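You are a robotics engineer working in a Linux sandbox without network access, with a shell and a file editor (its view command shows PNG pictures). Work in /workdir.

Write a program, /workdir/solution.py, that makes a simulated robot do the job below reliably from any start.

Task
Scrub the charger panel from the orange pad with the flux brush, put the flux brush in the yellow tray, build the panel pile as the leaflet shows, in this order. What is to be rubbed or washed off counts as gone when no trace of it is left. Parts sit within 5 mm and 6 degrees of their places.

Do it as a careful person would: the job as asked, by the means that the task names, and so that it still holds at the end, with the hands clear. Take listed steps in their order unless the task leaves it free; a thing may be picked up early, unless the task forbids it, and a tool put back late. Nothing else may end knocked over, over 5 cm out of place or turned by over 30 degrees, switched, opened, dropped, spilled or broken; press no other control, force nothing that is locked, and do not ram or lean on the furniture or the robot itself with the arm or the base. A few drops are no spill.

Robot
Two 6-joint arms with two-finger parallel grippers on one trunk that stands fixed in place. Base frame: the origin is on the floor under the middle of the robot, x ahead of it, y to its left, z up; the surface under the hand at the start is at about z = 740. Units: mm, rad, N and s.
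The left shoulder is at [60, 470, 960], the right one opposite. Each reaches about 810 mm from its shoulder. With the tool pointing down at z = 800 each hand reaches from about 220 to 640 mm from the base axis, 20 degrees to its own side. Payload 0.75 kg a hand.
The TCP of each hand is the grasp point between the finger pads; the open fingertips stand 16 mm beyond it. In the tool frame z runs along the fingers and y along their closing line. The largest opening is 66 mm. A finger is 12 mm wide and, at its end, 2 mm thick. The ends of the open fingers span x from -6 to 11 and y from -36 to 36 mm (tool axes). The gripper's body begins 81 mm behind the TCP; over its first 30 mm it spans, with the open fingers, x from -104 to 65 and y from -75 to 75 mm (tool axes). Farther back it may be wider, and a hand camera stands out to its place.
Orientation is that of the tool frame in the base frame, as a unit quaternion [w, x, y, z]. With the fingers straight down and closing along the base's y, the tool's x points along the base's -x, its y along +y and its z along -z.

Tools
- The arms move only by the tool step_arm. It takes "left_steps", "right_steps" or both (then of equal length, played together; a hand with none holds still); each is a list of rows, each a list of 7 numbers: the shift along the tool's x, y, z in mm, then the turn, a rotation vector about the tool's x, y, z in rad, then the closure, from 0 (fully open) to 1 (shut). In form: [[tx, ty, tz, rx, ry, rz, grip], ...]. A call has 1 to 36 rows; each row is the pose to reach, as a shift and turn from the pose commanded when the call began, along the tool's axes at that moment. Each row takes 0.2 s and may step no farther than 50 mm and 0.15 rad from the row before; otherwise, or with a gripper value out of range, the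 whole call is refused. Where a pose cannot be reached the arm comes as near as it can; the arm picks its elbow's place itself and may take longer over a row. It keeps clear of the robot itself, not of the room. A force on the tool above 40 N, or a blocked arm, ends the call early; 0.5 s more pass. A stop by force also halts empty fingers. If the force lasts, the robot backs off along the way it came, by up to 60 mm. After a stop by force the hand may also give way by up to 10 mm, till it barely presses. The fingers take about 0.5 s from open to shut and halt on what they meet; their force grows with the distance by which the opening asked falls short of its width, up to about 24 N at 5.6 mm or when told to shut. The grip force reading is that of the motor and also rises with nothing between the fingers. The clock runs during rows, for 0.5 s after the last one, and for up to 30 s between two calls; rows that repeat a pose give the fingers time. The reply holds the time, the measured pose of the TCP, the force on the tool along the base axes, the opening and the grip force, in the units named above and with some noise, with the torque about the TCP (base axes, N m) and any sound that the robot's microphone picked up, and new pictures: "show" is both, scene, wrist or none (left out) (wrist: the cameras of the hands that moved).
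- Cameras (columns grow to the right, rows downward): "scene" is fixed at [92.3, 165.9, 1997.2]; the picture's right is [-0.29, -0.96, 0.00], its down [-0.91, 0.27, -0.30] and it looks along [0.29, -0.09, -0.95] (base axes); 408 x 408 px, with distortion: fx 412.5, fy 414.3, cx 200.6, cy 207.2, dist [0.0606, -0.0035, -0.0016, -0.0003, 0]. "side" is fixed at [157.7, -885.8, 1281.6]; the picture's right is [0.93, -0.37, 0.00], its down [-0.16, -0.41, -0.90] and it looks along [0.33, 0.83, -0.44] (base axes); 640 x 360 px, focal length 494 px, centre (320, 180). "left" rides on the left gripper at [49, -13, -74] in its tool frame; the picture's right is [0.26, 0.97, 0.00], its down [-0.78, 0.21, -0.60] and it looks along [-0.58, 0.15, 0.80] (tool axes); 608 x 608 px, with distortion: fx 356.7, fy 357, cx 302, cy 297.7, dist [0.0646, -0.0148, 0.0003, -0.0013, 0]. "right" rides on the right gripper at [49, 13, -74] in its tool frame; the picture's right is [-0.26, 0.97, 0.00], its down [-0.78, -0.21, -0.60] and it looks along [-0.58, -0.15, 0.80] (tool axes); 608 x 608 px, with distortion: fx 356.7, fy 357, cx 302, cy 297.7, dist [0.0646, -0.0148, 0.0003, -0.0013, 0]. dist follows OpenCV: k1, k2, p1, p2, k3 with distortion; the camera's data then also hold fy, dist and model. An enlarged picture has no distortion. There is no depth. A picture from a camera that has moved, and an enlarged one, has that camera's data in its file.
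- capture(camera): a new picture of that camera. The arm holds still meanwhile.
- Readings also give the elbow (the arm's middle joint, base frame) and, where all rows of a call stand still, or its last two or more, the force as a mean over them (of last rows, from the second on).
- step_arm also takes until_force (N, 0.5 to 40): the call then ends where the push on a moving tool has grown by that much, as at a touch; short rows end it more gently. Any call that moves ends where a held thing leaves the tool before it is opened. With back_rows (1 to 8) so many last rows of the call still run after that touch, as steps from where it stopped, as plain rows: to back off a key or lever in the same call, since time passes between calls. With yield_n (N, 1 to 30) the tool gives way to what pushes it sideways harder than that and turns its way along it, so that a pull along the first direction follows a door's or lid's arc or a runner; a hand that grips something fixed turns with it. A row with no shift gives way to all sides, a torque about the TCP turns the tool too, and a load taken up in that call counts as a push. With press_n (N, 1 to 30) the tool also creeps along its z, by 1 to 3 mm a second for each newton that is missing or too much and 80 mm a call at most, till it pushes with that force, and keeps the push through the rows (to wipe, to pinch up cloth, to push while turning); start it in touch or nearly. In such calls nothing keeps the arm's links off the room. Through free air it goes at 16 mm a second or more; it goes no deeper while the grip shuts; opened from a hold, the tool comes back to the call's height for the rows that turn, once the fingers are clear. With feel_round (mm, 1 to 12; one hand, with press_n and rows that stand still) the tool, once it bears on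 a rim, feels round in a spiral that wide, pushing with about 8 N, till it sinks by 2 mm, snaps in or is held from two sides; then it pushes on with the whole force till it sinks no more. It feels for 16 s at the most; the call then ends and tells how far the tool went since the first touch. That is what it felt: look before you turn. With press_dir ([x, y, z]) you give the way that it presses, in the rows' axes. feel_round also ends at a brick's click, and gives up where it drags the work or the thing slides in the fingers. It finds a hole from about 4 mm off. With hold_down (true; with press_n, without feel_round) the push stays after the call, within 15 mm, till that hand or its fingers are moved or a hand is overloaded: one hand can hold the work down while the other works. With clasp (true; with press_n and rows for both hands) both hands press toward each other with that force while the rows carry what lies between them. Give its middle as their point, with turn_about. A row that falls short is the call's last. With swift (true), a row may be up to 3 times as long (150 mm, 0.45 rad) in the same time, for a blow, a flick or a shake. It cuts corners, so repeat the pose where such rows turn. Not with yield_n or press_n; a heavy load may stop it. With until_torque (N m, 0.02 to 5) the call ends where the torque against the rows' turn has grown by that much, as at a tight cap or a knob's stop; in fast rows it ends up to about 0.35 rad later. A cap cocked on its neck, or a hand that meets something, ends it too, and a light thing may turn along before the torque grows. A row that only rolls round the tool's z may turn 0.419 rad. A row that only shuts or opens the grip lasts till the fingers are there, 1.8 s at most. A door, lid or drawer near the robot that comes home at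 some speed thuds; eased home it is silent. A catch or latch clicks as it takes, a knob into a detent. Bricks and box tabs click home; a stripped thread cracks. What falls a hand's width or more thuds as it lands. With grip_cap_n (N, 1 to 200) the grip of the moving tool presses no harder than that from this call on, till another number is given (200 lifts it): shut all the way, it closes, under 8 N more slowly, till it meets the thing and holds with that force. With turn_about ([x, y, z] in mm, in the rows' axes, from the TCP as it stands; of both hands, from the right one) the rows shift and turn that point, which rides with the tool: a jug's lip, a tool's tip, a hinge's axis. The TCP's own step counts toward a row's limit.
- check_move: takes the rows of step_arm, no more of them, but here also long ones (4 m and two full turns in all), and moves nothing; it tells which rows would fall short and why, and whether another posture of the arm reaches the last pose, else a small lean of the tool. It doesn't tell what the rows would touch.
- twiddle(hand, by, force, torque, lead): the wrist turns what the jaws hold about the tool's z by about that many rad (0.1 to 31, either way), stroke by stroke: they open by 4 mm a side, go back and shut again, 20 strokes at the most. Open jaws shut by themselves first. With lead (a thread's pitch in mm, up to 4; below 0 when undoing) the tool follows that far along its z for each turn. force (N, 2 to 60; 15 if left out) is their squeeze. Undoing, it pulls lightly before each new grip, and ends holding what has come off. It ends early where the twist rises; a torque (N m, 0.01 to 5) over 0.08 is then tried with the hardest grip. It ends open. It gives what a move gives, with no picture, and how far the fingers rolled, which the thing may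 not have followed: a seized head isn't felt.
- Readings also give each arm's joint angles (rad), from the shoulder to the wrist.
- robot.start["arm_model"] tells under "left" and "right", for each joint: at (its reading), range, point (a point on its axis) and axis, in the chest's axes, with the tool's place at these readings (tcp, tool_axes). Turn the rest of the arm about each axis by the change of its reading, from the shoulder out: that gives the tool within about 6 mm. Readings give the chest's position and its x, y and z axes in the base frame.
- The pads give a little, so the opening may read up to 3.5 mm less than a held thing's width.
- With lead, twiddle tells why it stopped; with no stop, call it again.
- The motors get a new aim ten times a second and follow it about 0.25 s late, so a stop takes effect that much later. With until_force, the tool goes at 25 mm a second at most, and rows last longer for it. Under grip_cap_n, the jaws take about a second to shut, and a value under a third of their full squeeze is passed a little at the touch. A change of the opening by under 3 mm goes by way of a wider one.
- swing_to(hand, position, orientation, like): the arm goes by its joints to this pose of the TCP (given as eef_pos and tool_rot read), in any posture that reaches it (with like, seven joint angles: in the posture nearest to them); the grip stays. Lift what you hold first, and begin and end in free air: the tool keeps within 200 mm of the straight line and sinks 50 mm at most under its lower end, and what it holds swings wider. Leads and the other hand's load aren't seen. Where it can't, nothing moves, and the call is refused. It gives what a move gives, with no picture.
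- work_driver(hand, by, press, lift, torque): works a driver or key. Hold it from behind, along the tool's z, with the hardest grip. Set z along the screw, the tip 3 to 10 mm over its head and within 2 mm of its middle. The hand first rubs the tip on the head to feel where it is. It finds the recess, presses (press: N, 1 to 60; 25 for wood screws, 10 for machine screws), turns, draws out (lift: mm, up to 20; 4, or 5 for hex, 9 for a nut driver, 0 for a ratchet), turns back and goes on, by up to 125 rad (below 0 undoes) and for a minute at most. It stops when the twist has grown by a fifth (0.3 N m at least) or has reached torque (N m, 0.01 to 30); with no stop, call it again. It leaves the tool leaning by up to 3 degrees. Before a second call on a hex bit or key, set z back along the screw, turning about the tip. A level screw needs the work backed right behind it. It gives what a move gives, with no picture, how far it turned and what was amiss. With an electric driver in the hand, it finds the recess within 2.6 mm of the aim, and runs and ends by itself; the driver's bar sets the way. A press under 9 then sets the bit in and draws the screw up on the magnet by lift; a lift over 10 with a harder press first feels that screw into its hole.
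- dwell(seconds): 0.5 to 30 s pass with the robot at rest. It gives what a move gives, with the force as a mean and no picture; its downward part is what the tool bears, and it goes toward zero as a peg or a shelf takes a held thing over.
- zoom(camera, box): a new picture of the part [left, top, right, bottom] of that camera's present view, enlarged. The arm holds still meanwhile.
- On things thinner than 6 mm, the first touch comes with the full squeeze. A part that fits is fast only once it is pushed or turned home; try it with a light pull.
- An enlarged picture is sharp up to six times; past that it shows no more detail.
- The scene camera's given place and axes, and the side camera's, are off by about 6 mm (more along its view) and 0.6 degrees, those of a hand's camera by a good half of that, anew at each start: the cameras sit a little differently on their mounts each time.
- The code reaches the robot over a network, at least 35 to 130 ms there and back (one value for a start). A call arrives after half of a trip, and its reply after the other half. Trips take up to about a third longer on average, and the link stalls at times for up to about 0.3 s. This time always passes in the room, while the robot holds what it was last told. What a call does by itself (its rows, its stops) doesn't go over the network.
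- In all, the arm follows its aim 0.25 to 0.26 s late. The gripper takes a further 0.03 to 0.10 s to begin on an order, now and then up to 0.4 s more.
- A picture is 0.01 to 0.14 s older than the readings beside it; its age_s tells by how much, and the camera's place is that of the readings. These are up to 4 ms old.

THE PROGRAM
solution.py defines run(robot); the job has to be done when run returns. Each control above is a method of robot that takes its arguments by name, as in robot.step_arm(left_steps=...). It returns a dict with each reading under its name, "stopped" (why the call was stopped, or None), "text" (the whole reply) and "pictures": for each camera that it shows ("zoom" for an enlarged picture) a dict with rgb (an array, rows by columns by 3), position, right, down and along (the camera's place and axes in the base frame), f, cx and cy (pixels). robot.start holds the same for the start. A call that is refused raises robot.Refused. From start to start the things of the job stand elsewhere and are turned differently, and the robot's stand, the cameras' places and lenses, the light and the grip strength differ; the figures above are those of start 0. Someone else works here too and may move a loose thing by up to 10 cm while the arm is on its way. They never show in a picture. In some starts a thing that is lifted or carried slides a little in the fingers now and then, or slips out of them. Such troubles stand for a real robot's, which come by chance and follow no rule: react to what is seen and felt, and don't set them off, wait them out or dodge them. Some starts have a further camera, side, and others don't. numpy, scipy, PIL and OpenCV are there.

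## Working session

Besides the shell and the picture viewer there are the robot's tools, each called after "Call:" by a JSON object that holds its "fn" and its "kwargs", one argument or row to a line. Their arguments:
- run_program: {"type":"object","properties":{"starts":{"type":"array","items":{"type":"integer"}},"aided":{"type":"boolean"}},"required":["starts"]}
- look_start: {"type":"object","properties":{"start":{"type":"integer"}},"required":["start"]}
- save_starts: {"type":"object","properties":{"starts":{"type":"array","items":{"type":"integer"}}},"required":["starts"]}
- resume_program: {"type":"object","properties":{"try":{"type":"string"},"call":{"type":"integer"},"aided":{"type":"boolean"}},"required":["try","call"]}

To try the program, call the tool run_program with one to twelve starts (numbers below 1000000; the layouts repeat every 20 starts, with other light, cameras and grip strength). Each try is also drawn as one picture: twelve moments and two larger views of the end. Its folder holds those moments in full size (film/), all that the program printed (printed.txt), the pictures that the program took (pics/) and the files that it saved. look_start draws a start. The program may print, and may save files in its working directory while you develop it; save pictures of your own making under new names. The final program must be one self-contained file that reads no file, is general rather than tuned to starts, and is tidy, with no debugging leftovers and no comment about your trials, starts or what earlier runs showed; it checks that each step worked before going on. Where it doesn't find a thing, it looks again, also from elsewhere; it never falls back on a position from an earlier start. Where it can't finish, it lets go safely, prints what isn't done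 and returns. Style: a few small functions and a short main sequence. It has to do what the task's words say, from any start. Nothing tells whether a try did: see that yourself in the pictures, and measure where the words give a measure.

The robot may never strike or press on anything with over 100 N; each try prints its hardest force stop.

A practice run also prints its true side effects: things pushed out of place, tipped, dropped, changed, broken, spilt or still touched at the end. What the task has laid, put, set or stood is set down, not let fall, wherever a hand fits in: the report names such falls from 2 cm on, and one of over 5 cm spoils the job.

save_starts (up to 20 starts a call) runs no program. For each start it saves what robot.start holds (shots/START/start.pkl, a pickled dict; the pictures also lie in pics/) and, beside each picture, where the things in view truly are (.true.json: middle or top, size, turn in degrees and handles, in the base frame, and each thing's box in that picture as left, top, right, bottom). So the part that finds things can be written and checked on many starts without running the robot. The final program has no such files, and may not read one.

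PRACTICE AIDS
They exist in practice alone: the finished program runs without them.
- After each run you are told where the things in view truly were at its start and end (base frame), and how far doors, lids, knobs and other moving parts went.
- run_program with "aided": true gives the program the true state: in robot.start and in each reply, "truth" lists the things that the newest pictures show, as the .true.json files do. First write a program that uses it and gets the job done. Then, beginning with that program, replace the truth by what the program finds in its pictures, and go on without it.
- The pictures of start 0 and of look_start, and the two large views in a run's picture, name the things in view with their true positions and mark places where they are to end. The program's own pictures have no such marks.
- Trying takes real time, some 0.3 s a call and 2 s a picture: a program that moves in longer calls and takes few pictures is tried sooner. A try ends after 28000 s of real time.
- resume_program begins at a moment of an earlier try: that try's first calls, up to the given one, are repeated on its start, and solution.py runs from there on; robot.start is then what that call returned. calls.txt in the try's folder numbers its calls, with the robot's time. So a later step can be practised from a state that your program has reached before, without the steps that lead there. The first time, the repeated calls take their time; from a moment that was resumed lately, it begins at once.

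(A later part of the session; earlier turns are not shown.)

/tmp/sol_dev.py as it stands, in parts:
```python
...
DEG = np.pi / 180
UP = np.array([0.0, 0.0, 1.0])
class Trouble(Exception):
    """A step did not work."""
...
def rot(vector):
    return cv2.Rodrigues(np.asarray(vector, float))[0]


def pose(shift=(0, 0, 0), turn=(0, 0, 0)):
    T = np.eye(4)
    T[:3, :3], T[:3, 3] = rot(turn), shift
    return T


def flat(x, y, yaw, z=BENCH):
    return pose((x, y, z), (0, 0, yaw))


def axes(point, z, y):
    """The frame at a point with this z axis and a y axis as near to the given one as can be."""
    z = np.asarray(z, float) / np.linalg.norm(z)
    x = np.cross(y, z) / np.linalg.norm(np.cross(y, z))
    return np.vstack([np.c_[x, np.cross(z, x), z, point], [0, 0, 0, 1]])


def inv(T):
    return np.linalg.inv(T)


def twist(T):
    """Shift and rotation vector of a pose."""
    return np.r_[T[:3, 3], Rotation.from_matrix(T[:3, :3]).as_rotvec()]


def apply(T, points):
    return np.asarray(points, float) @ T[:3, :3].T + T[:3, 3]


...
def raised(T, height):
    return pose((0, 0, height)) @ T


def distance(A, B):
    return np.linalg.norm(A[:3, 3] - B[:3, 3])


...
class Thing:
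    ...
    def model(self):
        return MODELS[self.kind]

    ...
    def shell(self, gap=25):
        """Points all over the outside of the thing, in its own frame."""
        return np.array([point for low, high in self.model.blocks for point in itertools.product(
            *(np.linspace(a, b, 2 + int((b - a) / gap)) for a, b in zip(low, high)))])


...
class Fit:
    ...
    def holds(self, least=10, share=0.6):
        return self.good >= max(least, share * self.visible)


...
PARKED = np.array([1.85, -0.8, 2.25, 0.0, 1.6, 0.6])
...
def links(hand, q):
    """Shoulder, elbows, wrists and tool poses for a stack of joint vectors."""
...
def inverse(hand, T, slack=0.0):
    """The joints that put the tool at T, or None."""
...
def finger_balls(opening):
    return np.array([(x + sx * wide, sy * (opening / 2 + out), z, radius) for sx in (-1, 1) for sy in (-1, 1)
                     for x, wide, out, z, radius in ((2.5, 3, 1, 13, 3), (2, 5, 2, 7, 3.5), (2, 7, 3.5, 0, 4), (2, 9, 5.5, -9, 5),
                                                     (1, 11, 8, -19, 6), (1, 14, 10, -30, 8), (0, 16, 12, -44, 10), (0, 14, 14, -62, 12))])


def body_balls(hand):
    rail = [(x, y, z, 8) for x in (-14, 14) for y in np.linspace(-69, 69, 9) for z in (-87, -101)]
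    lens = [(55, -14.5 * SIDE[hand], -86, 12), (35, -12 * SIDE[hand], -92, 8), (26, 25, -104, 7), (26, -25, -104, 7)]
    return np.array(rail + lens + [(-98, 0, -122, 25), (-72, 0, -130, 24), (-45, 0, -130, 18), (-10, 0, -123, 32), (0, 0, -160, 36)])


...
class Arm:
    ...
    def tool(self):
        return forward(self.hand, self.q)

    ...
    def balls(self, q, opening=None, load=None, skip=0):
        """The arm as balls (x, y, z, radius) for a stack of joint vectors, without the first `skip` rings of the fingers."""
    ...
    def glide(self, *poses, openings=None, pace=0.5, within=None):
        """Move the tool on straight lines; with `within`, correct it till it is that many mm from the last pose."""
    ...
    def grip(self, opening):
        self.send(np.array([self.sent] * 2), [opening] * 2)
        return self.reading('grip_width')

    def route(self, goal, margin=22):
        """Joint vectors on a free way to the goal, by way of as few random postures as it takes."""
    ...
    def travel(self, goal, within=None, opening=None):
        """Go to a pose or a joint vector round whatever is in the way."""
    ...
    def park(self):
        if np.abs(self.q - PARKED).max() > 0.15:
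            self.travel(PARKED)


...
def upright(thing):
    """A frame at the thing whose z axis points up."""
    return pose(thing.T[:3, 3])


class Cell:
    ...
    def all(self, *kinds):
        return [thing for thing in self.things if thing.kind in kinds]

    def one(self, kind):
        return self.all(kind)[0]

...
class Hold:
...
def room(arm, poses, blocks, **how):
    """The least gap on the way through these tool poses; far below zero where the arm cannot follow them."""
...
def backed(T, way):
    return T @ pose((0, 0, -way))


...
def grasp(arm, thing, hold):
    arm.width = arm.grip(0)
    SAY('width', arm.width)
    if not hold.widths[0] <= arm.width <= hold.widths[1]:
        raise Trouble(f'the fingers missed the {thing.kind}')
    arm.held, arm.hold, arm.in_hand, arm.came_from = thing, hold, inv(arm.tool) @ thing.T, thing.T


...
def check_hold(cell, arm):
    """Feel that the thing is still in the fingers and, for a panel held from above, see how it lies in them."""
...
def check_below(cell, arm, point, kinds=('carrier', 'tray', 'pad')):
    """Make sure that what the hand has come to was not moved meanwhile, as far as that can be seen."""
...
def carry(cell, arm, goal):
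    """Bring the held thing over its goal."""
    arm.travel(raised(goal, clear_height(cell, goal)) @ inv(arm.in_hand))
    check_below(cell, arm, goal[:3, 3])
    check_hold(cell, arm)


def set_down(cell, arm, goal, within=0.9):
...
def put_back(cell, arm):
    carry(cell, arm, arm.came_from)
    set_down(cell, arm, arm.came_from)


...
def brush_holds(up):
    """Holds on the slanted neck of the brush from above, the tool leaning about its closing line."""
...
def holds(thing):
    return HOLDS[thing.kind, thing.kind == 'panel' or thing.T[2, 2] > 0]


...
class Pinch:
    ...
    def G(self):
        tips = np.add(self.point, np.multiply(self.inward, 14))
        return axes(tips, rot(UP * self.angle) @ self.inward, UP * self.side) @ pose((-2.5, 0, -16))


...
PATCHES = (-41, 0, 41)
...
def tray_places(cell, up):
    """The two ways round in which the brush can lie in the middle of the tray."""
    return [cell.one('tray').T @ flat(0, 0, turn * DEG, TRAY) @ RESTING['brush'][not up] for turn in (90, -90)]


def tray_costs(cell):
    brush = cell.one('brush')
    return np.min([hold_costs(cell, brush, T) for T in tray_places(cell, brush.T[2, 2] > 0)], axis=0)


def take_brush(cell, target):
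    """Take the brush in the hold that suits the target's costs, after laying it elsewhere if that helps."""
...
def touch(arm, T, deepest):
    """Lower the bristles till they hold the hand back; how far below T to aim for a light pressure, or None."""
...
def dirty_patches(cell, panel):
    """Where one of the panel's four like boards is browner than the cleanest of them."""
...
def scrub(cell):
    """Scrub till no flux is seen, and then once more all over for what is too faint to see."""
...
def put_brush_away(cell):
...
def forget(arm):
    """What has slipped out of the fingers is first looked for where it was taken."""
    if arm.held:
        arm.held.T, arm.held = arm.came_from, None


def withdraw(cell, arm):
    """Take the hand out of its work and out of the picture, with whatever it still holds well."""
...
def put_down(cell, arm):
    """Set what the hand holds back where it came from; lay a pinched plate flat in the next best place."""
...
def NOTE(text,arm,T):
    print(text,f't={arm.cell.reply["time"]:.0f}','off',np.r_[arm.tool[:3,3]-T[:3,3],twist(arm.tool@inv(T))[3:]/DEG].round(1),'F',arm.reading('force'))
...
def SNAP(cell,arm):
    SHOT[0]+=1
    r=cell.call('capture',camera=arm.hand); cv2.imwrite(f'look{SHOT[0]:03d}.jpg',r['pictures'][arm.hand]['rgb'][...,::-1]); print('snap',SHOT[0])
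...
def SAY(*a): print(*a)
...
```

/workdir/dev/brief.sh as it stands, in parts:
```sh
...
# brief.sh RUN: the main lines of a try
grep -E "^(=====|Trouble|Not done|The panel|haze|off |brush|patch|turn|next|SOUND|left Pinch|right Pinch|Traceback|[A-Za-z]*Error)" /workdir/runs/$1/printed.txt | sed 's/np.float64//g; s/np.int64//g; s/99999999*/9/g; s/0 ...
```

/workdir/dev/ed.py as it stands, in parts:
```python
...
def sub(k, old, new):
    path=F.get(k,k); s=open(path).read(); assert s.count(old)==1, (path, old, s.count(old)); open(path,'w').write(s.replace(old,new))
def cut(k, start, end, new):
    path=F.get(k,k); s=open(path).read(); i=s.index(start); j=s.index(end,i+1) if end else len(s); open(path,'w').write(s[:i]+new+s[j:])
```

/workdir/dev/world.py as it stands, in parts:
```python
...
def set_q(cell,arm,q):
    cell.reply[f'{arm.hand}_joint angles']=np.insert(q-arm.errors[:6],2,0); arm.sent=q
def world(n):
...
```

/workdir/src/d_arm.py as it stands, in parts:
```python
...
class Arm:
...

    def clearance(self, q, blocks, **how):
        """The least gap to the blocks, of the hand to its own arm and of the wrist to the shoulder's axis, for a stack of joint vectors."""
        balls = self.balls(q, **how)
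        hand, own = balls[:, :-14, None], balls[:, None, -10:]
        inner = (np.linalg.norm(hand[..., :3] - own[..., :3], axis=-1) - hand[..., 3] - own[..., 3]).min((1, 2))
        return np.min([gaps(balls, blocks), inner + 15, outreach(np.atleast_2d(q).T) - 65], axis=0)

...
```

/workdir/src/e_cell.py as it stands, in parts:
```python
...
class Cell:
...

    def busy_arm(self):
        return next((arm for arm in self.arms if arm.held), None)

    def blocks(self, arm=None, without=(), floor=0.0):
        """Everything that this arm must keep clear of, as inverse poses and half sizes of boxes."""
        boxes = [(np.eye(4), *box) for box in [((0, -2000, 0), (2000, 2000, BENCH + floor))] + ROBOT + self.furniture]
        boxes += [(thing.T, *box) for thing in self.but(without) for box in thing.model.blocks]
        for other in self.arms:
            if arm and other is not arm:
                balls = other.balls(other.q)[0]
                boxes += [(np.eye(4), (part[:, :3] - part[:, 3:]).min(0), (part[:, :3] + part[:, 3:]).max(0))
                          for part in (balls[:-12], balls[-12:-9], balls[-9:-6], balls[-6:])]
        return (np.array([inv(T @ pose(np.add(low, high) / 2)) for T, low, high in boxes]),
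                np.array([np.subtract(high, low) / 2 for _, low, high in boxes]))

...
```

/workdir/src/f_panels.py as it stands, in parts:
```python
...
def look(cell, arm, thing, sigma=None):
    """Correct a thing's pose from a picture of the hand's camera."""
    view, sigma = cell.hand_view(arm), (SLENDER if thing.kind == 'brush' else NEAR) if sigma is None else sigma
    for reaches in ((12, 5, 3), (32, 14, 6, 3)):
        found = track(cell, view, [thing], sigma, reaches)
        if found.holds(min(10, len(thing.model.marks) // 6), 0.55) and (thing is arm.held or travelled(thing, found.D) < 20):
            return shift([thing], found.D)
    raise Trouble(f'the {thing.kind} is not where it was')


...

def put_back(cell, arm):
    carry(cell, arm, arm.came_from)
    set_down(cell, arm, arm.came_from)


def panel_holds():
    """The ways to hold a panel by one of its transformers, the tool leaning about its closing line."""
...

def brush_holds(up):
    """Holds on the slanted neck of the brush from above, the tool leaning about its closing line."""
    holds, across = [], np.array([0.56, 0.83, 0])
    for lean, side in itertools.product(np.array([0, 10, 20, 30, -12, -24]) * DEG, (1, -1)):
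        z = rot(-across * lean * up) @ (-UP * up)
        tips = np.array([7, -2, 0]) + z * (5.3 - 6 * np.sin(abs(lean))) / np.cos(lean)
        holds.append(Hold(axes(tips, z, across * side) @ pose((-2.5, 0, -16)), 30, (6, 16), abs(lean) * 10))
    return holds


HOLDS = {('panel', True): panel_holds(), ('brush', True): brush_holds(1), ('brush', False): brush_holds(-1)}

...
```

```bash
cd /workdir && cat src/h_*.py src/i_*.py src/j_*.py; cat dev/t10.py dev/world.py dev/fake.py
```

```text
# ---------------------------------------------------------------- the brush

BRISTLES = (57, -31.8)
PATCHES = (-41, 0, 41)


def strokes(panel, middle, heading, roll):
    """Poses of the brush, rolled onto one edge of its bristles, that sweep it sideways over one patch of the panel."""
    along = (panel.T[:3, :3].T @ [np.cos(heading), np.sin(heading), 0])[:2]
    sideways, end = np.array([along[1], -along[0]]), min(66, 76 - 30 * abs(along[0]))
    low, high = (max(middle - 25, -end), -28), (min(middle + 25, end), 35)
    spots = [(middle, 4)] + [np.clip((middle, 4) + 45 * side * sideways + lane * along, low, high) for lane in (0, 10, -10) for side in (1, -1)]
    rolled = pose(turn=(np.pi / 2 - roll, 0, 0)) @ pose((-BRISTLES[0], -BRISTLES[1], 5 * np.sign(roll)))
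    return [flat(*apply(panel.T, (*spot, 0))[:2], heading, panel.T[2, 3]) @ rolled for spot in spots]


def best_strokes(arm, G, panel, middle, blocks):
    """The strokes for a patch with the brush as upright as there is room for, and their cost."""
    best, handle = (np.inf, None), apply(inv(G), [(-91, 18, 0), (-91, 30, 0), (-50, 10, 0)])
    for roll in np.arange(16, 65, 8):
        for heading in np.arange(0, 360, 10) * DEG if roll + max(roll - 32, 0) < best[0] else []:
            poses = strokes(panel, middle, heading, -np.sign(G[2, 2]) * roll * DEG)
            gap = room(arm, [T @ G for T in [raised(poses[0], 30)] + poses], blocks, opening=12, load=handle, skip=3)
            cost = roll + max(roll - 32, 0) + 2 * max(12 - gap, 0)
            if gap > 5 and cost < best[0]:
                best = cost, poses
    return best


def scrub_costs(cell, panel):
    brush = cell.one('brush')
    return np.array([[np.mean([best_strokes(arm, hold.G, panel, middle, cell.blocks(arm, [brush]))[0] for middle in PATCHES])
                      for hold in holds(brush)] for arm in cell.arms])


def tray_places(cell, up):
    """The two ways round in which the brush can lie in the middle of the tray."""
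    return [cell.one('tray').T @ flat(0, 0, turn * DEG, TRAY) @ RESTING['brush'][not up] for turn in (90, -90)]


def tray_costs(cell):
    brush = cell.one('brush')
    return np.min([hold_costs(cell, brush, T) for T in tray_places(cell, brush.T[2, 2] > 0)], axis=0)


def take_brush(cell, target):
    """Take the brush in the hold that suits the target's costs, after laying it elsewhere if that helps."""
    brush = cell.one('brush')
    cost = best_hold(cell, brush, hold_costs(cell, brush, brush.T) + target)[0]
    if cost > target.min() + 25 and (plan := plan_hop(cell, brush, target)) and plan[0] + 10 < cost:
        SAY('brush hop', cost, plan[0], plan[1].hand, twist(plan[3]))
        move(cell, brush, *plan[1:])
    cost, arm, hold = best_hold(cell, brush, hold_costs(cell, brush, brush.T) + target)
    if cost == np.inf:
        raise Trouble('no way to take the brush')
    SAY('brush', cost, arm.hand, hold.cost)
    take(cell, arm, brush, hold)
    return arm


def touch(arm, T, deepest):
    """Lower the bristles till they hold the hand back; how far below T to aim for a light pressure, or None."""
    arm.glide(raised(T, 8), pace=0.3, within=1.5)
    for depth in range(1, deepest + 1, 2):
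        arm.glide(raised(T, -depth), pace=0.12)
        NOTE(f'touch {depth}', arm, raised(T, -depth))
        if arm.tool[2, 3] - T[2, 3] + depth > 2.7:
            return max(T[2, 3] - arm.tool[2, 3] + 3, -1)
    arm.glide(raised(T, 30))
    return None


def scrub_patch(cell, panel, middle, target):
    """Scrub one patch. A brush that has tipped in the fingers, as it does when rolled far, is laid down and taken anew."""
    for _ in range(2):
        deepest = 5 if cell.busy_arm() else 11
        arm = cell.busy_arm() or take_brush(cell, target)
        G = inv(arm.in_hand)
        poses = best_strokes(arm, G, panel, middle, cell.blocks(arm, [arm.held]))[1]
        if not poses:
            raise Trouble('no way to bring the brush to the panel')
        (centre, *turns_at), rolled = [T @ G for T in poses], abs(poses[0][2, 2])
        SAY('patch', middle, 'roll', np.arcsin(poses[0][2, 2]) / DEG, yaw_of(poses[0]) / DEG)
        arm.travel(raised(centre, 30))
        check_below(cell, arm, panel.T[:3, 3], ['panel'])
        check_hold(cell, arm)
        if (depth := touch(arm, centre, deepest)) is not None:
            depths = depth + np.linspace(0, 6 * rolled ** 2, 2 * len(turns_at) + 1)
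            arm.glide(*[raised(T, -depth) for T, depth in zip(turns_at * 2 + [centre], depths)], pace=0.35)
            NOTE('scrubbed', arm, raised(centre, -depths[-1]))
            arm.glide(raised(centre, 30))
            return put_back(cell, arm) if rolled > np.sin(36 * DEG) else check_hold(cell, arm)
        put_back(cell, arm)
    raise Trouble('the bristles do not reach the panel')


def dirty_patches(cell, panel):
    """Where one of the panel's four like boards is browner than the cleanest of them."""
    view = cell.close_up([panel])
    if not follow_up(cell, [panel], view=view):
        raise Trouble('the panel is not where it was')
    grid = np.mgrid[-79.75:80:0.5, -31.75:38:0.5].transpose(1, 2, 0)
    pixels = np.float32(view.pixels(apply(panel.T, level(grid.reshape(-1, 2), 0)))).reshape(grid.shape)
    boards = np.float32(cv2.remap(view.rgb, pixels, None, cv2.INTER_LINEAR)).reshape(4, 80, -1, 3)
    plain = (boards[..., 1].min(0) > 0.6 * np.median(boards[..., 1])) & (boards.max((0, 3)) < 250)
    plain[:5] = plain[-5:] = False
    smooth = np.array([cv2.GaussianBlur(board * plain[..., None], (0, 0), 5) for board in boards]) + 3
    tints = smooth[..., :2] / smooth[..., 2:]
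    haze = (((tints - tints.min(0)) * [1, 3]).min(-1) * (cv2.GaussianBlur(np.float32(plain), (0, 0), 5) > 0.4)).reshape(grid.shape[:2])[:, 4:-6]
    along = grid[:, 0, 0]
    SAY('haze', np.array([haze[np.abs(along - middle) < 28].max() for middle in PATCHES]) * 100)
    return [middle for middle in PATCHES if haze[np.abs(along - middle) < 28].max() > 0.05]


def scrub(cell):
    """Scrub till no flux is seen, and then once more all over for what is too faint to see."""
    pad = cell.one('pad')
    panel = min([p for p in cell.all('panel') if p.T[2, 2] < 0], key=lambda p: distance(p.T, pad.T))
    target, dirty = scrub_costs(cell, panel) + np.minimum(tray_costs(cell), 20), PATCHES
    for _ in range(3):
        for middle in dirty:
            scrub_patch(cell, panel, middle, target)
        for arm in cell.arms:
            arm.park()
        dirty = dirty_patches(cell, panel)
        if not dirty:
            for middle in PATCHES[::-1]:
                scrub_patch(cell, panel, middle, target)
            return
    raise Trouble('flux is left on the panel')


def put_brush_away(cell):
    brush, tray = cell.one('brush'), cell.one('tray')
    for _ in range(3):
        if not cell.busy_arm() and in_tray(brush, tray):
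            return
        arm = cell.busy_arm() or take_brush(cell, tray_costs(cell))
        blocks, G = cell.blocks(arm, [brush]), arm.hold.G
        places = [T for T in tray_places(cell, G[2, 2] < 0) if room(arm, [raised(T @ G, 35), T @ G], blocks, opening=20, skip=3) > 3]
        goal = (places + [arm.came_from])[0]
        carry(cell, arm, goal)
        set_down(cell, arm, goal, 2.5)
        arm.park()
        view = cell.close_up([tray, brush])
        if not (follow_up(cell, [tray], view=view) and follow_up(cell, [brush], view=view)):
            raise Trouble('the brush does not lie where it was put')
    raise Trouble('the brush does not lie in the tray')


def in_tray(brush, tray):
    return np.all(np.abs(apply(inv(tray.T) @ brush.T, brush.model.marks)) < (49, 117, 26))


# ---------------------------------------------------------------- the pile

def leaflet():
    """The parts of the pile from the bottom up, each with its pose in the carrier."""
    floor = FLOOR
    for sheet in ('separator', 'separator', 'cover'):
        yield 'panel', pose((0, 45, floor))
        yield 'panel', pose((0, -45, floor))
        yield sheet, pose((0, 0, floor + LAYER + THICK[sheet] / 2))
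        floor += LAYER + THICK[sheet]


def next_place(cell):
    """The kind of the pile's next part, and its pose."""
    kind, local = list(leaflet())[len(cell.pile)]
    return kind, cell.one('carrier').T @ local


def plan_turning(cell, panel, target):
    """The best way to turn a panel over onto a free spot, if possible one from which it can go on to the target."""
    options, plans = lift_options(cell, panel)[:24], []
    for spot in itertools.islice(free_spots(cell, panel), 250 if options else 0):
        onward = None
        for cost, arm, pinch, lift in options:
            more, tilt, steep = best_laying(cell, arm, pinch, spot, cell.blocks(arm, [panel]), 30 * DEG)
            if more < np.inf:
                onward = onward or min(best_hold(cell, panel, hold_costs(cell, panel, spot) + target)[0], 80)
                plans.append((cost + more + onward, onward < 80, arm, pinch, lift, spot, tilt, steep))
        if sum(plan[1] for plan in plans) > 12:
            break
    return min(plans, key=lambda plan: plan[0])[2:] if plans else None


def turn_over(cell, panel, arm, pinch, lift, spot, tilt, steep):
    SAY('turn', arm.hand, pinch, lift / DEG, twist(spot), tilt / DEG, steep / DEG)
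    lift_by_edge(cell, arm, panel, pinch, lift)
    lay(cell, arm, pinch, spot, tilt, steep)
    arm.park()
    if not follow_up(cell, [panel]):
        raise Trouble('the panel does not lie where it was laid')


def choose(cell, goal):
    """The next thing to do to fill a panel's place, as (function, panel, further arguments)."""
    loose, carrier = [panel for panel in cell.all('panel') if panel not in cell.pile], cell.one('carrier')
    astray = [p for p in loose if distance(p.T, carrier.T) < 130 or p.T[2, 3] > BENCH + PAD + 4 + PANEL * (p.T[2, 2] < 0)]
    face_up = [panel for panel in astray or loose if panel.T[2, 2] > 0]
    across = raised(goal, 20) @ pose((0, -2 * apply(inv(carrier.T), goal[:3, 3])[1], 0))
    plans = []
    for panel in face_up:
        start = hold_costs(cell, panel, panel.T)
        cost, arm, hold = best_hold(cell, panel, start + hold_costs(cell, panel, goal))
        plans.append((cost + 15 * np.isfinite(start + hold_costs(cell, panel, across)).any(), panel, arm, hold, goal))
    if plans and min(plan[0] for plan in plans) < np.inf:
        return move, *min(plans, key=lambda plan: plan[0])[1:]
    target = hold_costs(cell, loose[0], goal)
    for panel in [panel for panel in astray or loose if panel not in face_up]:
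        if plan := plan_turning(cell, panel, target):
            return turn_over, panel, *plan
    for panel in face_up:
        if plan := plan_hop(cell, panel, target):
            return move, panel, *plan[1:]
    raise Trouble('no way to bring a panel to the carrier')


def in_place(cell, thing):
    """Look from above whether a thing lies in the pile's next place."""
    carrier = cell.one('carrier')
    if distance(thing.T, carrier.T) > 130:
        return False
    view = cell.close_up([carrier])
    if not (follow_up(cell, [carrier] + cell.pile, view=view) and follow_up(cell, [thing], view=view)):
        raise Trouble(f'the {thing.kind} does not lie in the carrier')
    goal = next_place(cell)[1]
    off = min((twist(inv(T) @ thing.T) for T in ([goal] if thing.kind == 'panel' else sheet_goals(goal))), key=lambda off: np.linalg.norm(off[3:]))
    SAY('off', thing.kind, off / spread(1, 1))
    TRUE(cell)
    return np.linalg.norm(off[:2]) < (3.3 if thing.kind == 'panel' else 4.5) and np.linalg.norm(off[3:]) < 2 * DEG


def add_panel(cell):
    for _ in range(6):
        action, panel, *arguments = choose(cell, next_place(cell)[1])
        SAY('next', action.__name__, twist(panel.T).round(1), [a.hand if isinstance(a, Arm) else (round(a.cost), a.G[:3, 2:].T) if isinstance(a, Hold) else '' for a in arguments])
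        action(cell, panel, *arguments)
        if in_place(cell, panel):
            return panel
    raise Trouble('the panel does not lie in its place')


def add_sheet(cell):
    kind, goal = next_place(cell)
    sheet = min([sheet for sheet in cell.all(kind) if sheet not in cell.pile], key=lambda sheet: distance(sheet.T, goal))
    if distance(sheet.T, goal) > 130:
        move_sheet(cell, sheet, goal)
    if not in_place(cell, sheet):
        raise Trouble(f'the {kind} does not lie in its place')
    return sheet


def add_part(cell):
    cell.pile.append(add_panel(cell) if next_place(cell)[0] == 'panel' else add_sheet(cell))


# ---------------------------------------------------------------- the job

def prepare(cell):
    for arm in cell.arms:
        stow(arm)
    calibrate(cell, survey(cell))


def forget(arm):
    """What has slipped out of the fingers is first looked for where it was taken."""
    if arm.held:
        arm.held.T, arm.held = arm.came_from, None


def withdraw(cell, arm):
    """Take the hand out of its work and out of the picture, with whatever it still holds well."""
    if np.abs(arm.q - PARKED).max() < 0.15:
        return
    if holding(arm):
        way = [raised(arm.tool, height) for height in (60, 30)]
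    else:
        forget(arm)
        arm.grip(min(WIDE, max(arm.opening, arm.reading('grip_width') + 8)))
        way = [backed(arm.tool, length) for length in (35, 20)]
    for T in [T for T in way if inverse(arm.hand, T, SLACK) is not None][:1]:
        arm.glide(T, pace=0.2)
    arm.park()


def put_down(cell, arm):
    """Set what the hand holds back where it came from; lay a pinched plate flat in the next best place."""
    if isinstance(arm.hold, Hold):
        return put_back(cell, arm)
    is_panel, blocks = arm.held.kind == 'panel', cell.blocks(arm, [arm.held])
    for goal in free_spots(cell, arm.held) if is_panel else sheet_goals(next_place(cell)[1]):
        cost, tilt, steep = best_laying(cell, arm, arm.hold, goal, blocks, (30 if is_panel else 22) * DEG)
        if cost < np.inf:
            return lay(cell, arm, arm.hold, goal, tilt, steep)
    raise Trouble(f'no place to lay the {arm.held.kind} down')


def recover(cell):
    """Look at everything anew, and end with empty hands out of the way."""
    for arm in cell.arms:
        withdraw(cell, arm)
    try:
        if cell.calibrated:
            refresh(cell)
    finally:
        for arm in cell.arms:
            if holding(arm):
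                put_down(cell, arm)
                arm.park()
            forget(arm)


def persist(cell, step, tries=5):
    """Do a step, and begin it again after a trouble; tells whether it got done."""
    for attempt in range(tries + 1):
        try:
            if attempt:
                recover(cell)
            if attempt < tries:
                step(cell)
                return True
        except Trouble as trouble:
            print(f'Trouble: {trouble}.')
    return False


def run(robot):
    cell = Cell(robot)
    steps = [(prepare, 'finding the things'), (scrub, 'scrubbing the panel'), (put_brush_away, 'putting the brush in the tray')]
    steps += [(add_part, f'laying part {number} of the pile ({kind})') for number, (kind, _) in enumerate(leaflet(), 1)]
    for number, (step, _) in enumerate(steps):
        STEP(cell, number)
        if not persist(cell, step):
            return print('Not done:', '; '.join(name for _, name in steps[number:]))
    print('The panel is scrubbed, the brush lies in the tray and the pile is built.')
from world import *
import time
def dry(n):
    c=world(n); t0=time.time(); out=[]
    panel=[p for p in c.all('panel') if p.T[2,2]<0][0]; brush=c.one('brush')
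    S.SAY=lambda *a: None
    def fake_move(cell,thing,arm,hold,T):
        out.append(f"{arm.hand[0].upper()}{hold.cost:.0f}"+('' if distance(T,c.one('carrier').T)<130 else f'hop({T[0,3]:.0f},{T[1,3]:.0f},{yaw_of(T)/DEG:.0f})')); thing.T=T
    def fake_take(cell,arm,thing,hold):
        out.append(f"brush{arm.hand[0].upper()}{hold.cost:.0f}"+str([(round(r[0]),round(yaw_of(r[1][0])/DEG)) for m in PATCHES for r in [best_strokes(arm,hold.G,panel,m,cell.blocks(arm,[thing]))] if r[1]]).replace(' ',''))
    S.take=fake_take; S.move=fake_move
    try: take_brush(c,scrub_costs(c,panel)+np.minimum(tray_costs(c),20))
    except Trouble as e: out.append(str(e))
    if 'brushL' in out[-1]:
        try: take_brush(c,tray_costs(c))
        except Trouble as e: out.append(str(e))
    out.append(f'[{time.time()-t0:.0f}s]')
    brush.T=tray_places(c,True)[0]
    while len(c.pile)<9 and not os.environ.get('BRUSH'):
        kind,goal=next_place(c); t1=time.time()
        try:
            if kind!='panel':
                s=min([s for s in c.all(kind) if s not in c.pile],key=lambda s:distance(s.T,goal))
                arm,pinch,T,tilt,steep=plan_sheet(c,s,goal); out.append(f"<{arm.hand[0]}{pinch.point[0]},{pinch.angle/DEG:.0f},t{tilt/DEG:.0f},s{steep/DEG:.0f}>"); s.T=goal; c.pile.append(s); continue
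            action,pn,*args=choose(c,goal)
        except Trouble as e: out.append(str(e).upper()); break
        if action is fake_move: action(c,pn,*args)
        else:
            arm,pinch,lift,T,tilt,steep=args; pn.T=T
            out.append(f"FLIP{arm.hand[0].upper()}({pinch.point[0]:.0f},{pinch.point[1]:.0f},a{pinch.angle/DEG:.0f},lift{lift/DEG:.0f})->({T[0,3]:.0f},{T[1,3]:.0f},{yaw_of(T)/DEG:.0f},t{tilt/DEG:.0f},s{steep/DEG:.0f})")
        if time.time()-t1>5: out.append(f'[{time.time()-t1:.0f}s]')
        if distance(pn.T,goal)<1: c.pile.append(pn)
    print(n,' '.join(out),f'{time.time()-t0:.0f}s',flush=True)
import os
for n in sys.argv[1:]: dry(int(n))
import sys, json, glob
sys.path.insert(0,'/workdir/dev')
from fake import *
class Still:
    class Refused(Exception): pass
    def __init__(s,n):
        s.start=pickle.load(open(f'/workdir/shots/{n}/start.pkl','rb'))
def set_q(cell,arm,q):
    cell.reply[f'{arm.hand}_joint angles']=np.insert(q-arm.errors[:6],2,0); arm.sent=q
def world(n):
    r=Still(n); cell=Cell(r); cell.reply=dict(r.start)
    for a in cell.arms: set_q(cell,a,PARKED)
    seen=[]
    for f in glob.glob(f'/workdir/shots/{n}/pics/*.true.json'):
        for t in json.load(open(f))['things']:
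            if 'centre' in t and not any(u['name']==t['name'] and u['centre']==t['centre'] for u in seen): seen.append(t)
    def T(t,z=BENCH): return flat(*t['centre'][:2],t['yaw']*DEG,z)
    for t in seen:
        nm=t['name']
        if nm=='charger panel': cell.things.append(Thing('panel',T(t) if t['tilt']<90 else T(t)@raised(PARTS_DOWN,PAD)))
        if nm=='panel carrier': cell.things.append(Thing('carrier',T(t)))
        if nm=='flux brush': cell.things.append(Thing('brush',T(t)@ON_ITS_SIDE))
        if nm=='yellow tray': cell.things.append(Thing('tray',T(t)))
        if nm=='orange pad': cell.things.append(Thing('pad',T(t)))
        if nm=='leaflet': cell.things.append(Thing('leaflet',T(t)@LEANING))
        if nm=='cardboard cover': cell.things+=place(RACK,flat(*t['centre'][:2],(t['yaw']-90)*DEG)@pose((40,0,0)))
    if not cell.all('pad'):
        p=[t for t in cell.all('panel') if t.T[2,2]<0][0]; cell.things.append(Thing('pad',flat(*p.T[:2,3],yaw_of(p.T))))
    middle=np.mean([t.T[:2,3] for t in cell.all('panel','carrier')],axis=0)
    if not cell.all('tray'): cell.things.append(Thing('tray',flat(middle[0]+60,middle[1]-470,-90*DEG)))
    if not cell.all('leaflet'): cell.things.append(Thing('leaflet',flat(middle[0]+275,middle[1]-60,-90*DEG)@LEANING))
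    left = cell.one('holder').T[1, 3] + 150
    cell.furniture = [((middle[0], left, 0), (2000, 2000, 2000)), ((middle[0] + 290, -2000, 1050), (2000, 2000, 2000))]
    cell.area = cv2.convexHull(np.float32(np.vstack([apply(t.T, t.shell())[:, :2] for t in cell.but(cell.all('leaflet'))])))
    return cell
if __name__=='__main__':
    for n in range(20):
        c=world(n)
        print(n,' '.join(f"{t.kind[:2]}{'v' if t.kind=='panel' and t.T[2,2]<0 else ''}({t.T[0,3]:.0f},{t.T[1,3]:.0f},{yaw_of(t.T)/DEG:.0f})" for k in ('carrier','panel','brush','holder') for t in c.all(k)))
import pickle, sys, numpy as np, cv2, importlib.util, subprocess
subprocess.run('cd /workdir; cat src/[a-z]_*.py dev/debug.py > /tmp/sol_dev.py',shell=True)
sys.path.insert(0,'/tmp')
from sol_dev import *
import sol_dev as S
class Fake:
    class Refused(Exception): pass
    def __init__(s,n):
        d=pickle.load(open(f'/workdir/data/m{n}.pkl','rb')); s.d=d
        s.start=dict(d['start']); s.start.update(d['reply']); s.start['truth']=d['start']['truth']; s.n=0; s.shown=[]
    def zoom(s,camera,box):
        s.n+=1
        sc=s.start['pictures']['scene']; k=408/(box[2]-box[0])
        K=np.array([[sc['f']*k,0,(sc['cx']-box[0])*k],[0,sc['f']*k,(sc['cy']-box[1])*k],[0,0,1]])
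        out=None
        for t in [s.d['full']]+([t for _,t in s.d['tiles']] if k>1.3 else []):
            Kt=np.array([[t['f'],0,t['cx']],[0,t['f'],t['cy']],[0,0,1]]); H=K@np.linalg.inv(Kt)
            im=t['rgb']; r=t['f']/K[0,0]
            if r>1.2: im=cv2.GaussianBlur(im,(0,0),0.45*r)
            w=cv2.warpPerspective(im,H,(408,408),flags=cv2.INTER_CUBIC,borderMode=cv2.BORDER_REPLICATE)
            m=cv2.warpPerspective(np.ones((408,408),np.uint8),H,(408,408),flags=cv2.INTER_NEAREST)
            out=w if out is None else np.where(m[...,None]>0,w,out)
        s.shown.append(out)
        return dict(pictures=dict(zoom=dict(sc,rgb=out,f=K[0,0],fy=K[0,0],cx=K[0,2],cy=K[1,2],dist=[0]*5)))
def save(name,ims,cols=4,size=None):
    ims=[np.ascontiguousarray(i if i.ndim==3 else np.dstack([i]*3)).astype(np.uint8) for i in ims]
    size=size or max(i.shape[0] for i in ims)
    ims=[cv2.resize(i,(size,size),interpolation=cv2.INTER_AREA if i.shape[0]>size else cv2.INTER_LINEAR) for i in ims]
    while len(ims)%cols: ims.append(np.zeros_like(ims[0]))
    cv2.imwrite(name,np.vstack([np.hstack(ims[i:i+cols]) for i in range(0,len(ims),cols)])[...,::-1])
def overlay(view,things):
    drawn,owner=draw(view,things); im=view.rgb.copy()
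    e=cv2.Canny(drawn,60,120)>0; im[e]=(im[e]*0.4+np.array([255,0,255])*0.6); return im
```

```bash
cd /workdir && cp -r src src_rolled && cat dev/ed.py && cd dev && python - <<'EOF'
from ed import *
# the other arm as oriented boxes
sub('d','''    def clearance(self, q, blocks, **how):''','''    def boxes(self):
        """The arm as it stands, as boxes (frame, low corner, high corner)."""
        shoulder, elbow, wrist, T = (np.squeeze(part) for part in links(self.hand, self.q))
        rings = finger_balls(self.opening).reshape(4, -1, 4).swapaxes(0, 1).reshape(-1, 4)
        parts = np.split(rings, [16, 24]) + np.split(body_balls(self.hand), [36, 38, 43])
        limbs = [(axes(a, b - a, np.cross(wrist - elbow, elbow - shoulder)), (-r, -r, -r), (r, r, np.linalg.norm(b - a) + r))
                 for a, b, r in ((wrist, elbow, 36), (elbow, shoulder, 45))]
        return limbs + [(T, (part[:, :3] - part[:, 3:]).min(0), (part[:, :3] + part[:, 3:]).max(0)) for part in parts]

    def clearance(self, q, blocks, **how):''')
cut('e','''        for other in self.arms:
            if arm and other is not arm:''','''        return (np.array([inv(T @ pose(np.add(low, high) / 2))''','''        boxes += self.other(arm).boxes() if arm else []
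''')
sub('e','''    def busy_arm(self):''','''    def other(self, arm):
        return self.arms[arm is self.arms[0]]

    def busy_arm(self):''')
sub('f','np.array([0, 10, 20, 30, -12, -24]) * DEG','np.array([0, 10, 20, 30]) * DEG')
sub('f','''def brush_holds(up):''','''def neck_holds(up):''')
sub('f','''(5.3 - 6 * np.sin(abs(lean))) / np.cos(lean)''','''(5.3 - 6 * np.sin(lean)) / np.cos(lean)''')
sub('f','''30, (6, 16), abs(lean) * 10))''','''30, (6, 16), lean * 10))''')
sub('f','''brush_holds(1), ('brush', False): brush_holds(-1)}''','''neck_holds(1), ('brush', False): neck_holds(-1)}''')
sub('f','''found.holds(min(10, len(thing.model.marks) // 6), 0.55)''','''found.holds(min(10, len(thing.model.marks) // 6), 0.35 if thing.kind == 'brush' else 0.55)''')
cut('h','''BRISTLES = (57, -31.8)''','''def tray_places(cell, up):''','''PATCHES = (-42, 0, 42)
ON_ITS_BRISTLES = pose(turn=(np.pi / 2, 0, 0)) @ pose((-57, 31.8, 0))


def head_holds():
    """Holds on the head of the brush from its back, the tool leaning away from the handle."""
    for lean, side in itertools.product(np.array([20, 32, 45]) * DEG, (1, -1)):
        z = rot(-UP * lean) @ (0, -1, 0)
        tips = np.array([57, -11.7, 0]) + z * 8.5 * (1 - 0.35 * np.sin(lean)) / np.cos(lean)
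        yield Hold(axes(tips, z, UP * side) @ pose((-2.5, 0, -16)), 34, (7, 17), lean * 5)


def meeting(cell, brush, grips):
    """The pose in the air at which both arms have most room to come to the brush, each with its (arm, hold)."""
    def space(T):
        least = np.inf
        for arm, hold in grips:
            least = min(least, room(arm, [backed(T @ hold.G, way) for way in (0, 70)], blocks) if least > 0 else least)
        if least < 0:
            return least
        a, b = (arm.balls(inverse(arm.hand, T @ hold.G))[0] for arm, hold in grips)
        apart = np.linalg.norm(a[:, None, :3] - b[:, :3], axis=-1) - a[:, None, 3] - b[:, 3]
        return min(least, apart[-12:].min() / 4, apart[:, -12:].min() / 4)

    blocks = cell.blocks(without=[brush])
    best = max((flat(x, y, yaw * DEG, 900) @ pose(turn=(roll * DEG, 0, 0)) @ pose((-30, 0, 0)) for x in (320, 380, 440)
                for y in (-70, 0, 70) for yaw in range(0, 360, 20) for roll in (30, 45, 60, 120, 135, 150)), key=space)
    if space(best) < 8:
        raise Trouble('the hands cannot meet')
    SAY('brush meeting', twist(best), space(best))
    return best


def hand_over(cell, giver, hold):
    """Pass the brush to the other hand, which takes it in this hold."""
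    brush, taker = giver.held, cell.other(giver)
    giver.travel(meeting(cell, brush, [(giver, giver.hold), (taker, hold)]) @ inv(giver.in_hand), within=4)
    T = brush.T @ hold.G
    taker.travel(backed(T, 70), opening=hold.opening)
    taker.glide(backed(T, 30), within=2)
    check_hold(cell, giver)
    SNAP(cell, taker)
    taker.glide(T, pace=0.2, within=1.5)
    NOTE('brush met', taker, T)
    SNAP(cell, taker)
    SNAP(cell, giver)
    grasp(taker, brush, hold)
    taker.in_hand, taker.came_from, giver.held = inv(hold.G), giver.came_from, None
    giver.grip(giver.width + 16)
    giver.glide(backed(giver.tool, 70), pace=0.25)
    SNAP(cell, giver)
    giver.park()
    check_hold(cell, taker)
    return taker


def by_the_neck(cell, arm):
    """The arm that holds the brush so that it can be laid down, after handing it back if need be."""
    return hand_over(cell, arm, cell.other(arm).hold) if abs(arm.hold.G[2, 1]) > 0.9 else arm


def brushing(panel, spots, heading, G):
    """Tool poses that stand the brush on these spots of the panel."""
    return [flat(*apply(panel.T, (*spot, 0))[:2], heading, panel.T[2, 3]) @ ON_ITS_BRISTLES @ G for spot in spots]


def best_brushing(cell, arm, panel, holds):
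    """The hold, and the heading of the brush, that leave the arm most room all over the panel, as (cost, hold, heading)."""
    brush, best = cell.one('brush'), (np.inf, None, 0)
    blocks, body = cell.blocks(arm, [brush, panel]), brush.shell()[brush.shell()[:, 1] > -20]
    spots = [(x, y) for x in np.linspace(-64, 64, 5) for y in (-26, 4, 33)]
    for hold, heading in itertools.product(holds, np.arange(0, 360, 15) * DEG):
        poses = brushing(panel, spots, heading, hold.G)
        gap = room(arm, poses + [raised(poses[7], 30)], blocks, opening=12, load=apply(inv(hold.G), body))
        cost = hold.cost + 2 * max(18 - gap, 0)
        best = (cost, hold, heading) if gap > 6 and cost < best[0] else best
    return best


''')
cut('h','''def touch(arm, T, deepest):''','''def dirty_patches(cell, panel):''','''def touch(arm, T):
    """Lower the bristles till they hold the hand back; how far below T to aim for a light pressure."""
    arm.glide(raised(T, 10), pace=0.3, within=1.5)
    for depth in range(-1, 14, 2):
        arm.glide(raised(T, -depth), pace=0.12)
        NOTE(f'touch {depth}', arm, raised(T, -depth))
        if arm.tool[2, 3] - T[2, 3] + depth > 2.7:
            return T[2, 3] - arm.tool[2, 3] + 3
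    raise Trouble('the bristles do not reach the panel')


def scrub_patches(cell, arm, panel, patches):
    """Rub each patch to and fro, across the panel and along it."""
    cost, _, heading = best_brushing(cell, arm, panel, [arm.hold])
    if cost == np.inf:
        raise Trouble('no way to bring the brush to the panel')
    SAY('patch', patches, cost, heading / DEG)
    across = [(-18, -26), (-18, 33), (0, 33), (0, -26), (18, -26), (18, 33)]
    along = [(22, 28), (-22, 28), (-22, 12), (22, 12), (22, -4), (-22, -4), (-22, -20), (22, -20)]
    for middle in patches:
        centre, *corners = brushing(panel, np.add([(0, 4)] + (across + along) * 2 + [(0, 4)], (middle, 0)), heading, arm.hold.G)
        arm.travel(raised(centre, 30))
        check_below(cell, arm, panel.T[:3, 3], ['panel'])
        check_hold(cell, arm)
        depth = touch(arm, centre)
        SNAP(cell, arm)
        arm.glide(*[raised(T, -depth) for T in corners], pace=0.35)
        NOTE('scrubbed', arm, raised(centre, -depth))
        arm.glide(raised(centre, 30))
    arm.park()
    check_hold(cell, arm)


''')
cut('h','''def scrub(cell):''','''def put_brush_away(cell):''','''def scrub(cell):
    """One hand picks the brush up and passes it to the other, which can hold it upright. That hand scrubs
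    till no flux is seen, and then once more all over for what is too faint to see."""
    pad = cell.one('pad')
    panel = min([p for p in cell.all('panel') if p.T[2, 2] < 0], key=lambda p: distance(p.T, pad.T))
    plans = [best_brushing(cell, cell.other(giver), panel, head_holds()) for giver in cell.arms]
    giver = take_brush(cell, np.minimum(tray_costs(cell), 40) + [[plan[0]] for plan in plans])
    arm, dirty = hand_over(cell, giver, plans[cell.arms.index(giver)][1]), PATCHES
    for _ in range(3):
        scrub_patches(cell, arm, panel, dirty)
        dirty = dirty_patches(cell, panel)
        if not dirty:
            return scrub_patches(cell, arm, panel, PATCHES[::-1])
    raise Trouble('flux is left on the panel')


''')
sub('h','''        arm = cell.busy_arm() or take_brush(cell, tray_costs(cell))
''','''        arm = by_the_neck(cell, cell.busy_arm()) if cell.busy_arm() else take_brush(cell, tray_costs(cell))
''')
sub('f','''def put_back(cell, arm):
    carry(cell, arm, arm.came_from)
    set_down(cell, arm, arm.came_from)


''','')
sub('j','''        return put_back(cell, arm)
''','''        arm = by_the_neck(cell, arm) if arm.held.kind == 'brush' else arm
        carry(cell, arm, arm.came_from)
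        return set_down(cell, arm, arm.came_from)
''')
sub('j','''    for arm in cell.arms:
        withdraw(cell, arm)
    try:''','''    for arm in sorted(cell.arms, key=holding):
        withdraw(cell, arm)
    try:''')
sub('j','''                put_down(cell, arm)
                arm.park()
            forget(arm)
''','''                put_down(cell, arm)
            forget(arm)
        for arm in cell.arms:
            arm.park()
''')
EOF
cat > t17.py <<'EOF'
from world import *
import time
def dry(n):
    c=world(n); t0=time.time(); out=[]
    panel=[p for p in c.all('panel') if p.T[2,2]<0][0]; brush=c.one('brush')
    S.SAY=lambda *a: out.append(' '.join(str(np.round(x,1)) if not isinstance(x,str) else x for x in a))
    def fake_move(cell,thing,arm,hold,T): out.append('HOP'); thing.T=T
    def fake_take(cell,arm,thing,hold): arm.hold=hold
    S.take=fake_take; S.move=fake_move
    plans=[best_brushing(c,c.other(g),panel,head_holds()) for g in c.arms]
    out.append(str([(round(p[0],1),p[1] and round(p[1].cost/5/DEG),p[1] and round(p[1].G[2,1]),round(p[2]/DEG)) for p in plans]).replace('np.float64',''))
    out.append(f'[{time.time()-t0:.0f}s]')
    try:
        giver=take_brush(c,np.minimum(tray_costs(c),40)+[[p[0]] for p in plans]); taker=c.other(giver); _,hold,heading=plans[c.arms.index(giver)]
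        M=meeting(c,brush,[(giver,giver.hold),(taker,hold)])
        out.append(f'[{time.time()-t0:.0f}s]')
        set_q(c,giver,inverse(giver.hand,raised(brush.T@giver.hold.G,35))); giver.held=brush; giver.in_hand=inv(giver.hold.G); giver.opening=0
        qg=inverse(giver.hand,M@giver.hold.G); out.append(f'r{len(giver.route(qg))}'); set_q(c,giver,qg); brush.T=M
        taker.opening=34
        qt=inverse(taker.hand,backed(M@hold.G,70)); out.append(f'r{len(taker.route(qt))}')
        qt=inverse(taker.hand,M@hold.G); out.append(f'gap{taker.clearance(qt,c.blocks(taker,[brush]))[0]:.0f}'); set_q(c,taker,qt)
        out.append(f'{qg.round(1)} {qt.round(1)}')
        giver.held=None; taker.held=brush; taker.in_hand=inv(hold.G); taker.opening=0; giver.opening=27
        set_q(c,giver,inverse(giver.hand,backed(M@giver.hold.G,70))); out.append(f'r{len(giver.route(PARKED))}'); set_q(c,giver,PARKED)
        out.append(f'r{len(taker.route(inverse(taker.hand,raised(brushing(panel,[(-42,4)],heading,hold.G)[0],30))))}')
    except Trouble as e: out.append(str(e).upper())
    print(n,' '.join(out),f'{time.time()-t0:.0f}s',flush=True)
for n in sys.argv[1:]: dry(int(n))
EOF
python t17.py 0 1 2 3 4 5 6 7 8 9 > /tmp/o1 2>&1 & sleep 2; cd /workdir/dev; python t17.py 10 11 12 13 14 15 16 17 18 19 > /tmp/o2 2>&1; wait; cat /tmp/o1 /tmp/o2
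```

```text
import os
os.chdir('/workdir/src')
F={k[0]:k for k in os.listdir('.') if k.endswith('.py')}
def sub(k, old, new):
    path=F.get(k,k); s=open(path).read(); assert s.count(old)==1, (path, old, s.count(old)); open(path,'w').write(s.replace(old,new))
def cut(k, start, end, new):
    path=F.get(k,k); s=open(path).read(); i=s.index(start); j=s.index(end,i+1) if end else len(s); open(path,'w').write(s[:i]+new+s[j:])
0 [((5.9), 45, 1, 270), ((1.7), 20, 1, 90)] [1s] brush 1.7 right 0.0 brush meeting [297.  -89.3 900.    1.    0.4   0.6] 25.7 [1s] r41 r132 gap13 [ 0.6  0.5  1.7  1.1  1.3 -0. ] [ 1.   0.6  1.4  0.5  0.7 -1.9] r134 r29 2s
1 [((3.9), 45, 1, 270), ((1.7), 20, 1, 75)] [1s] brush 1.7 right 0.0 brush meeting [297.  -89.3 900.    1.    0.4   0.6] 25.7 [1s] r41 r132 gap13 [ 0.6  0.5  1.7  1.1  1.3 -0. ] [ 1.   0.6  1.4  0.5  0.7 -1.9] r134 r27 2s
2 [((11.6), 32, 1, 270), ((5.4), 20, -1, 75)] [1s] brush 5.4 right 0.0 brush meeting [351.8 -10.3 900.    0.8   0.1   0.3] 33.3 [2s] r54 r135 gap13 [0.7 0.6 1.5 0.9 1.  0.5] [0.7 0.6 1.5 1.  0.8 0.3] r129 r50 3s
3 [((1.7), 20, 1, 255), ((27.6), 45, 1, 105)] [1s] brush 27.6 right 0.0 brush meeting [357.  -89.3 900.    1.    0.4   0.6] 16.6 [1s] r66 r170 gap15 [0.5 0.7 1.5 1.  1.4 0. ] [ 0.7  0.9  1.   1.   1.1 -2.3] r147 r40 2s
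4 [(inf, None, None, 0), (inf, None, None, 0)] [1s] NO WAY TO TAKE THE BRUSH 1s
5 [((19.1), 32, -1, 270), ((1.7), 20, 1, 75)] [1s] brush 1.7 right 0.0 brush meeting [297.  -89.3 900.    1.    0.4   0.6] 25.7 [2s] r54 r132 gap13 [ 0.6  0.5  1.7  1.1  1.3 -0. ] [ 1.   0.6  1.4  0.5  0.7 -1.9] r134 r22 2s
6 [((3.9), 45, 1, 270), ((1.7), 20, 1, 105)] [1s] brush 1.7 right 0.0 brush meeting [297.  -89.3 900.    1.    0.4   0.6] 25.7 [1s] r42 r132 gap13 [ 0.6  0.5  1.7  1.1  1.3 -0. ] [ 1.   0.6  1.4  0.5  0.7 -1.9] r134 r28 2s
7 [((12.0), 20, 1, 270), ((21.6), 20, -1, 90)] [1s] brush 21.6 right 0.0 brush meeting [351.8 -10.3 900.    0.8   0.1   0.3] 33.3 [1s] r52 r135 gap13 [0.7 0.6 1.5 0.9 1.  0.5] [0.7 0.6 1.5 1.  0.8 0.3] r129 r59 2s
8 [((15.7), 45, -1, 270), ((1.7), 20, 1, 60)] [1s] brush 1.7 right 0.0 brush meeting [297.  -89.3 900.    1.    0.4   0.6] 25.7 [1s] r46 r132 gap13 [ 0.6  0.5  1.7  1.1  1.3 -0. ] [ 1.   0.6  1.4  0.5  0.7 -1.9] r134 r17 2s
9 [((1.7), 20, 1, 270), ((1.7), 20, 1, 75)] [1s] brush 5.4 right 0.0 brush meeting [297.  -89.3 900.    1.    0.4   0.6] 25.7 [1s] r64 r132 gap13 [ 0.6  0.5  1.7  1.1  1.3 -0. ] [ 1.   0.6  1.4  0.5  0.7 -1.9] r134 r21 2s
10 [((17.1), 20, 1, 255), ((18.0), 20, 1, 90)] [1s] brush 18.0 right 0.0 brush meeting [297.  -89.3 900.    1.    0.4   0.6] 25.7 [1s] r48 r132 gap13 [ 0.6  0.5  1.7  1.1  1.3 -0. ] [ 1.   0.6  1.4  0.5  0.7 -1.9] r134 r24 2s
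11 [((1.7), 20, 1, 270), ((25.5), 45, 1, 105)] [1s] brush 25.5 right 0.0 brush meeting [357.  -89.3 900.    1.    0.4   0.6] 16.6 [1s] r74 r170 gap15 [0.5 0.7 1.5 1.  1.4 0. ] [ 0.7  0.9  1.   1.   1.1 -2.3] r147 r39 2s
12 [(inf, None, None, 0), ((1.7), 20, 1, 90)] [1s] brush 1.7 right 0.0 brush meeting [297.  -89.3 900.    1.    0.4   0.6] 25.7 [1s] r49 r132 gap13 [ 0.6  0.5  1.7  1.1  1.3 -0. ] [ 1.   0.6  1.4  0.5  0.7 -1.9] r134 r28 2s
13 [((1.7), 20, 1, 285), ((1.7), 20, 1, 75)] [1s] brush 1.7 right 0.0 brush meeting [297.  -89.3 900.    1.    0.4   0.6] 25.7 [2s] r62 r132 gap13 [ 0.6  0.5  1.7  1.1  1.3 -0. ] [ 1.   0.6  1.4  0.5  0.7 -1.9] r134 r30 2s
14 [((1.7), 20, 1, 255), ((1.7), 20, 1, 75)] [1s] brush 1.7 right 0.0 brush meeting [297.  -89.3 900.    1.    0.4   0.6] 25.7 [1s] r48 r132 gap13 [ 0.6  0.5  1.7  1.1  1.3 -0. ] [ 1.   0.6  1.4  0.5  0.7 -1.9] r134 r24 2s
15 [((14.3), 45, 1, 270), ((4.7), 20, 1, 90)] [1s] brush 4.7 right 0.0 brush meeting [297.  -89.3 900.    1.    0.4   0.6] 25.7 [2s] r53 r132 gap13 [ 0.6  0.5  1.7  1.1  1.3 -0. ] [ 1.   0.6  1.4  0.5  0.7 -1.9] r134 r26 2s
16 [((5.5), 32, 1, 270), ((1.7), 20, 1, 60)] [1s] brush 1.7 right 0.0 brush meeting [297.  -89.3 900.    1.    0.4   0.6] 25.7 [1s] r43 r132 gap13 [ 0.6  0.5  1.7  1.1  1.3 -0. ] [ 1.   0.6  1.4  0.5  0.7 -1.9] r134 r15 2s
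17 [((17.3), 32, -1, 270), ((5.0), 20, 1, 75)] [1s] brush 5.0 right 0.0 brush meeting [297.  -89.3 900.    1.    0.4   0.6] 25.7 [2s] r52 r132 gap13 [ 0.6  0.5  1.7  1.1  1.3 -0. ] [ 1.   0.6  1.4  0.5  0.7 -1.9] r134 r20 2s
18 [((2.8), 32, 1, 270), ((1.7), 20, 1, 75)] [1s] brush 1.7 right 0.0 brush meeting [297.  -89.3 900.    1.    0.4   0.6] 25.7 [1s] r49 r132 gap13 [ 0.6  0.5  1.7  1.1  1.3 -0. ] [ 1.   0.6  1.4  0.5  0.7 -1.9] r134 r24 2s
19 [((4.3), 20, 1, 285), ((15.6), 20, 1, 90)] [1s] brush 15.6 right 0.0 brush meeting [297.  -89.3 900.    1.    0.4   0.6] 25.7 [2s] r70 r132 gap13 [ 0.6  0.5  1.7  1.1  1.3 -0. ] [ 1.   0.6  1.4  0.5  0.7 -1.9] r134 r44 2s
```

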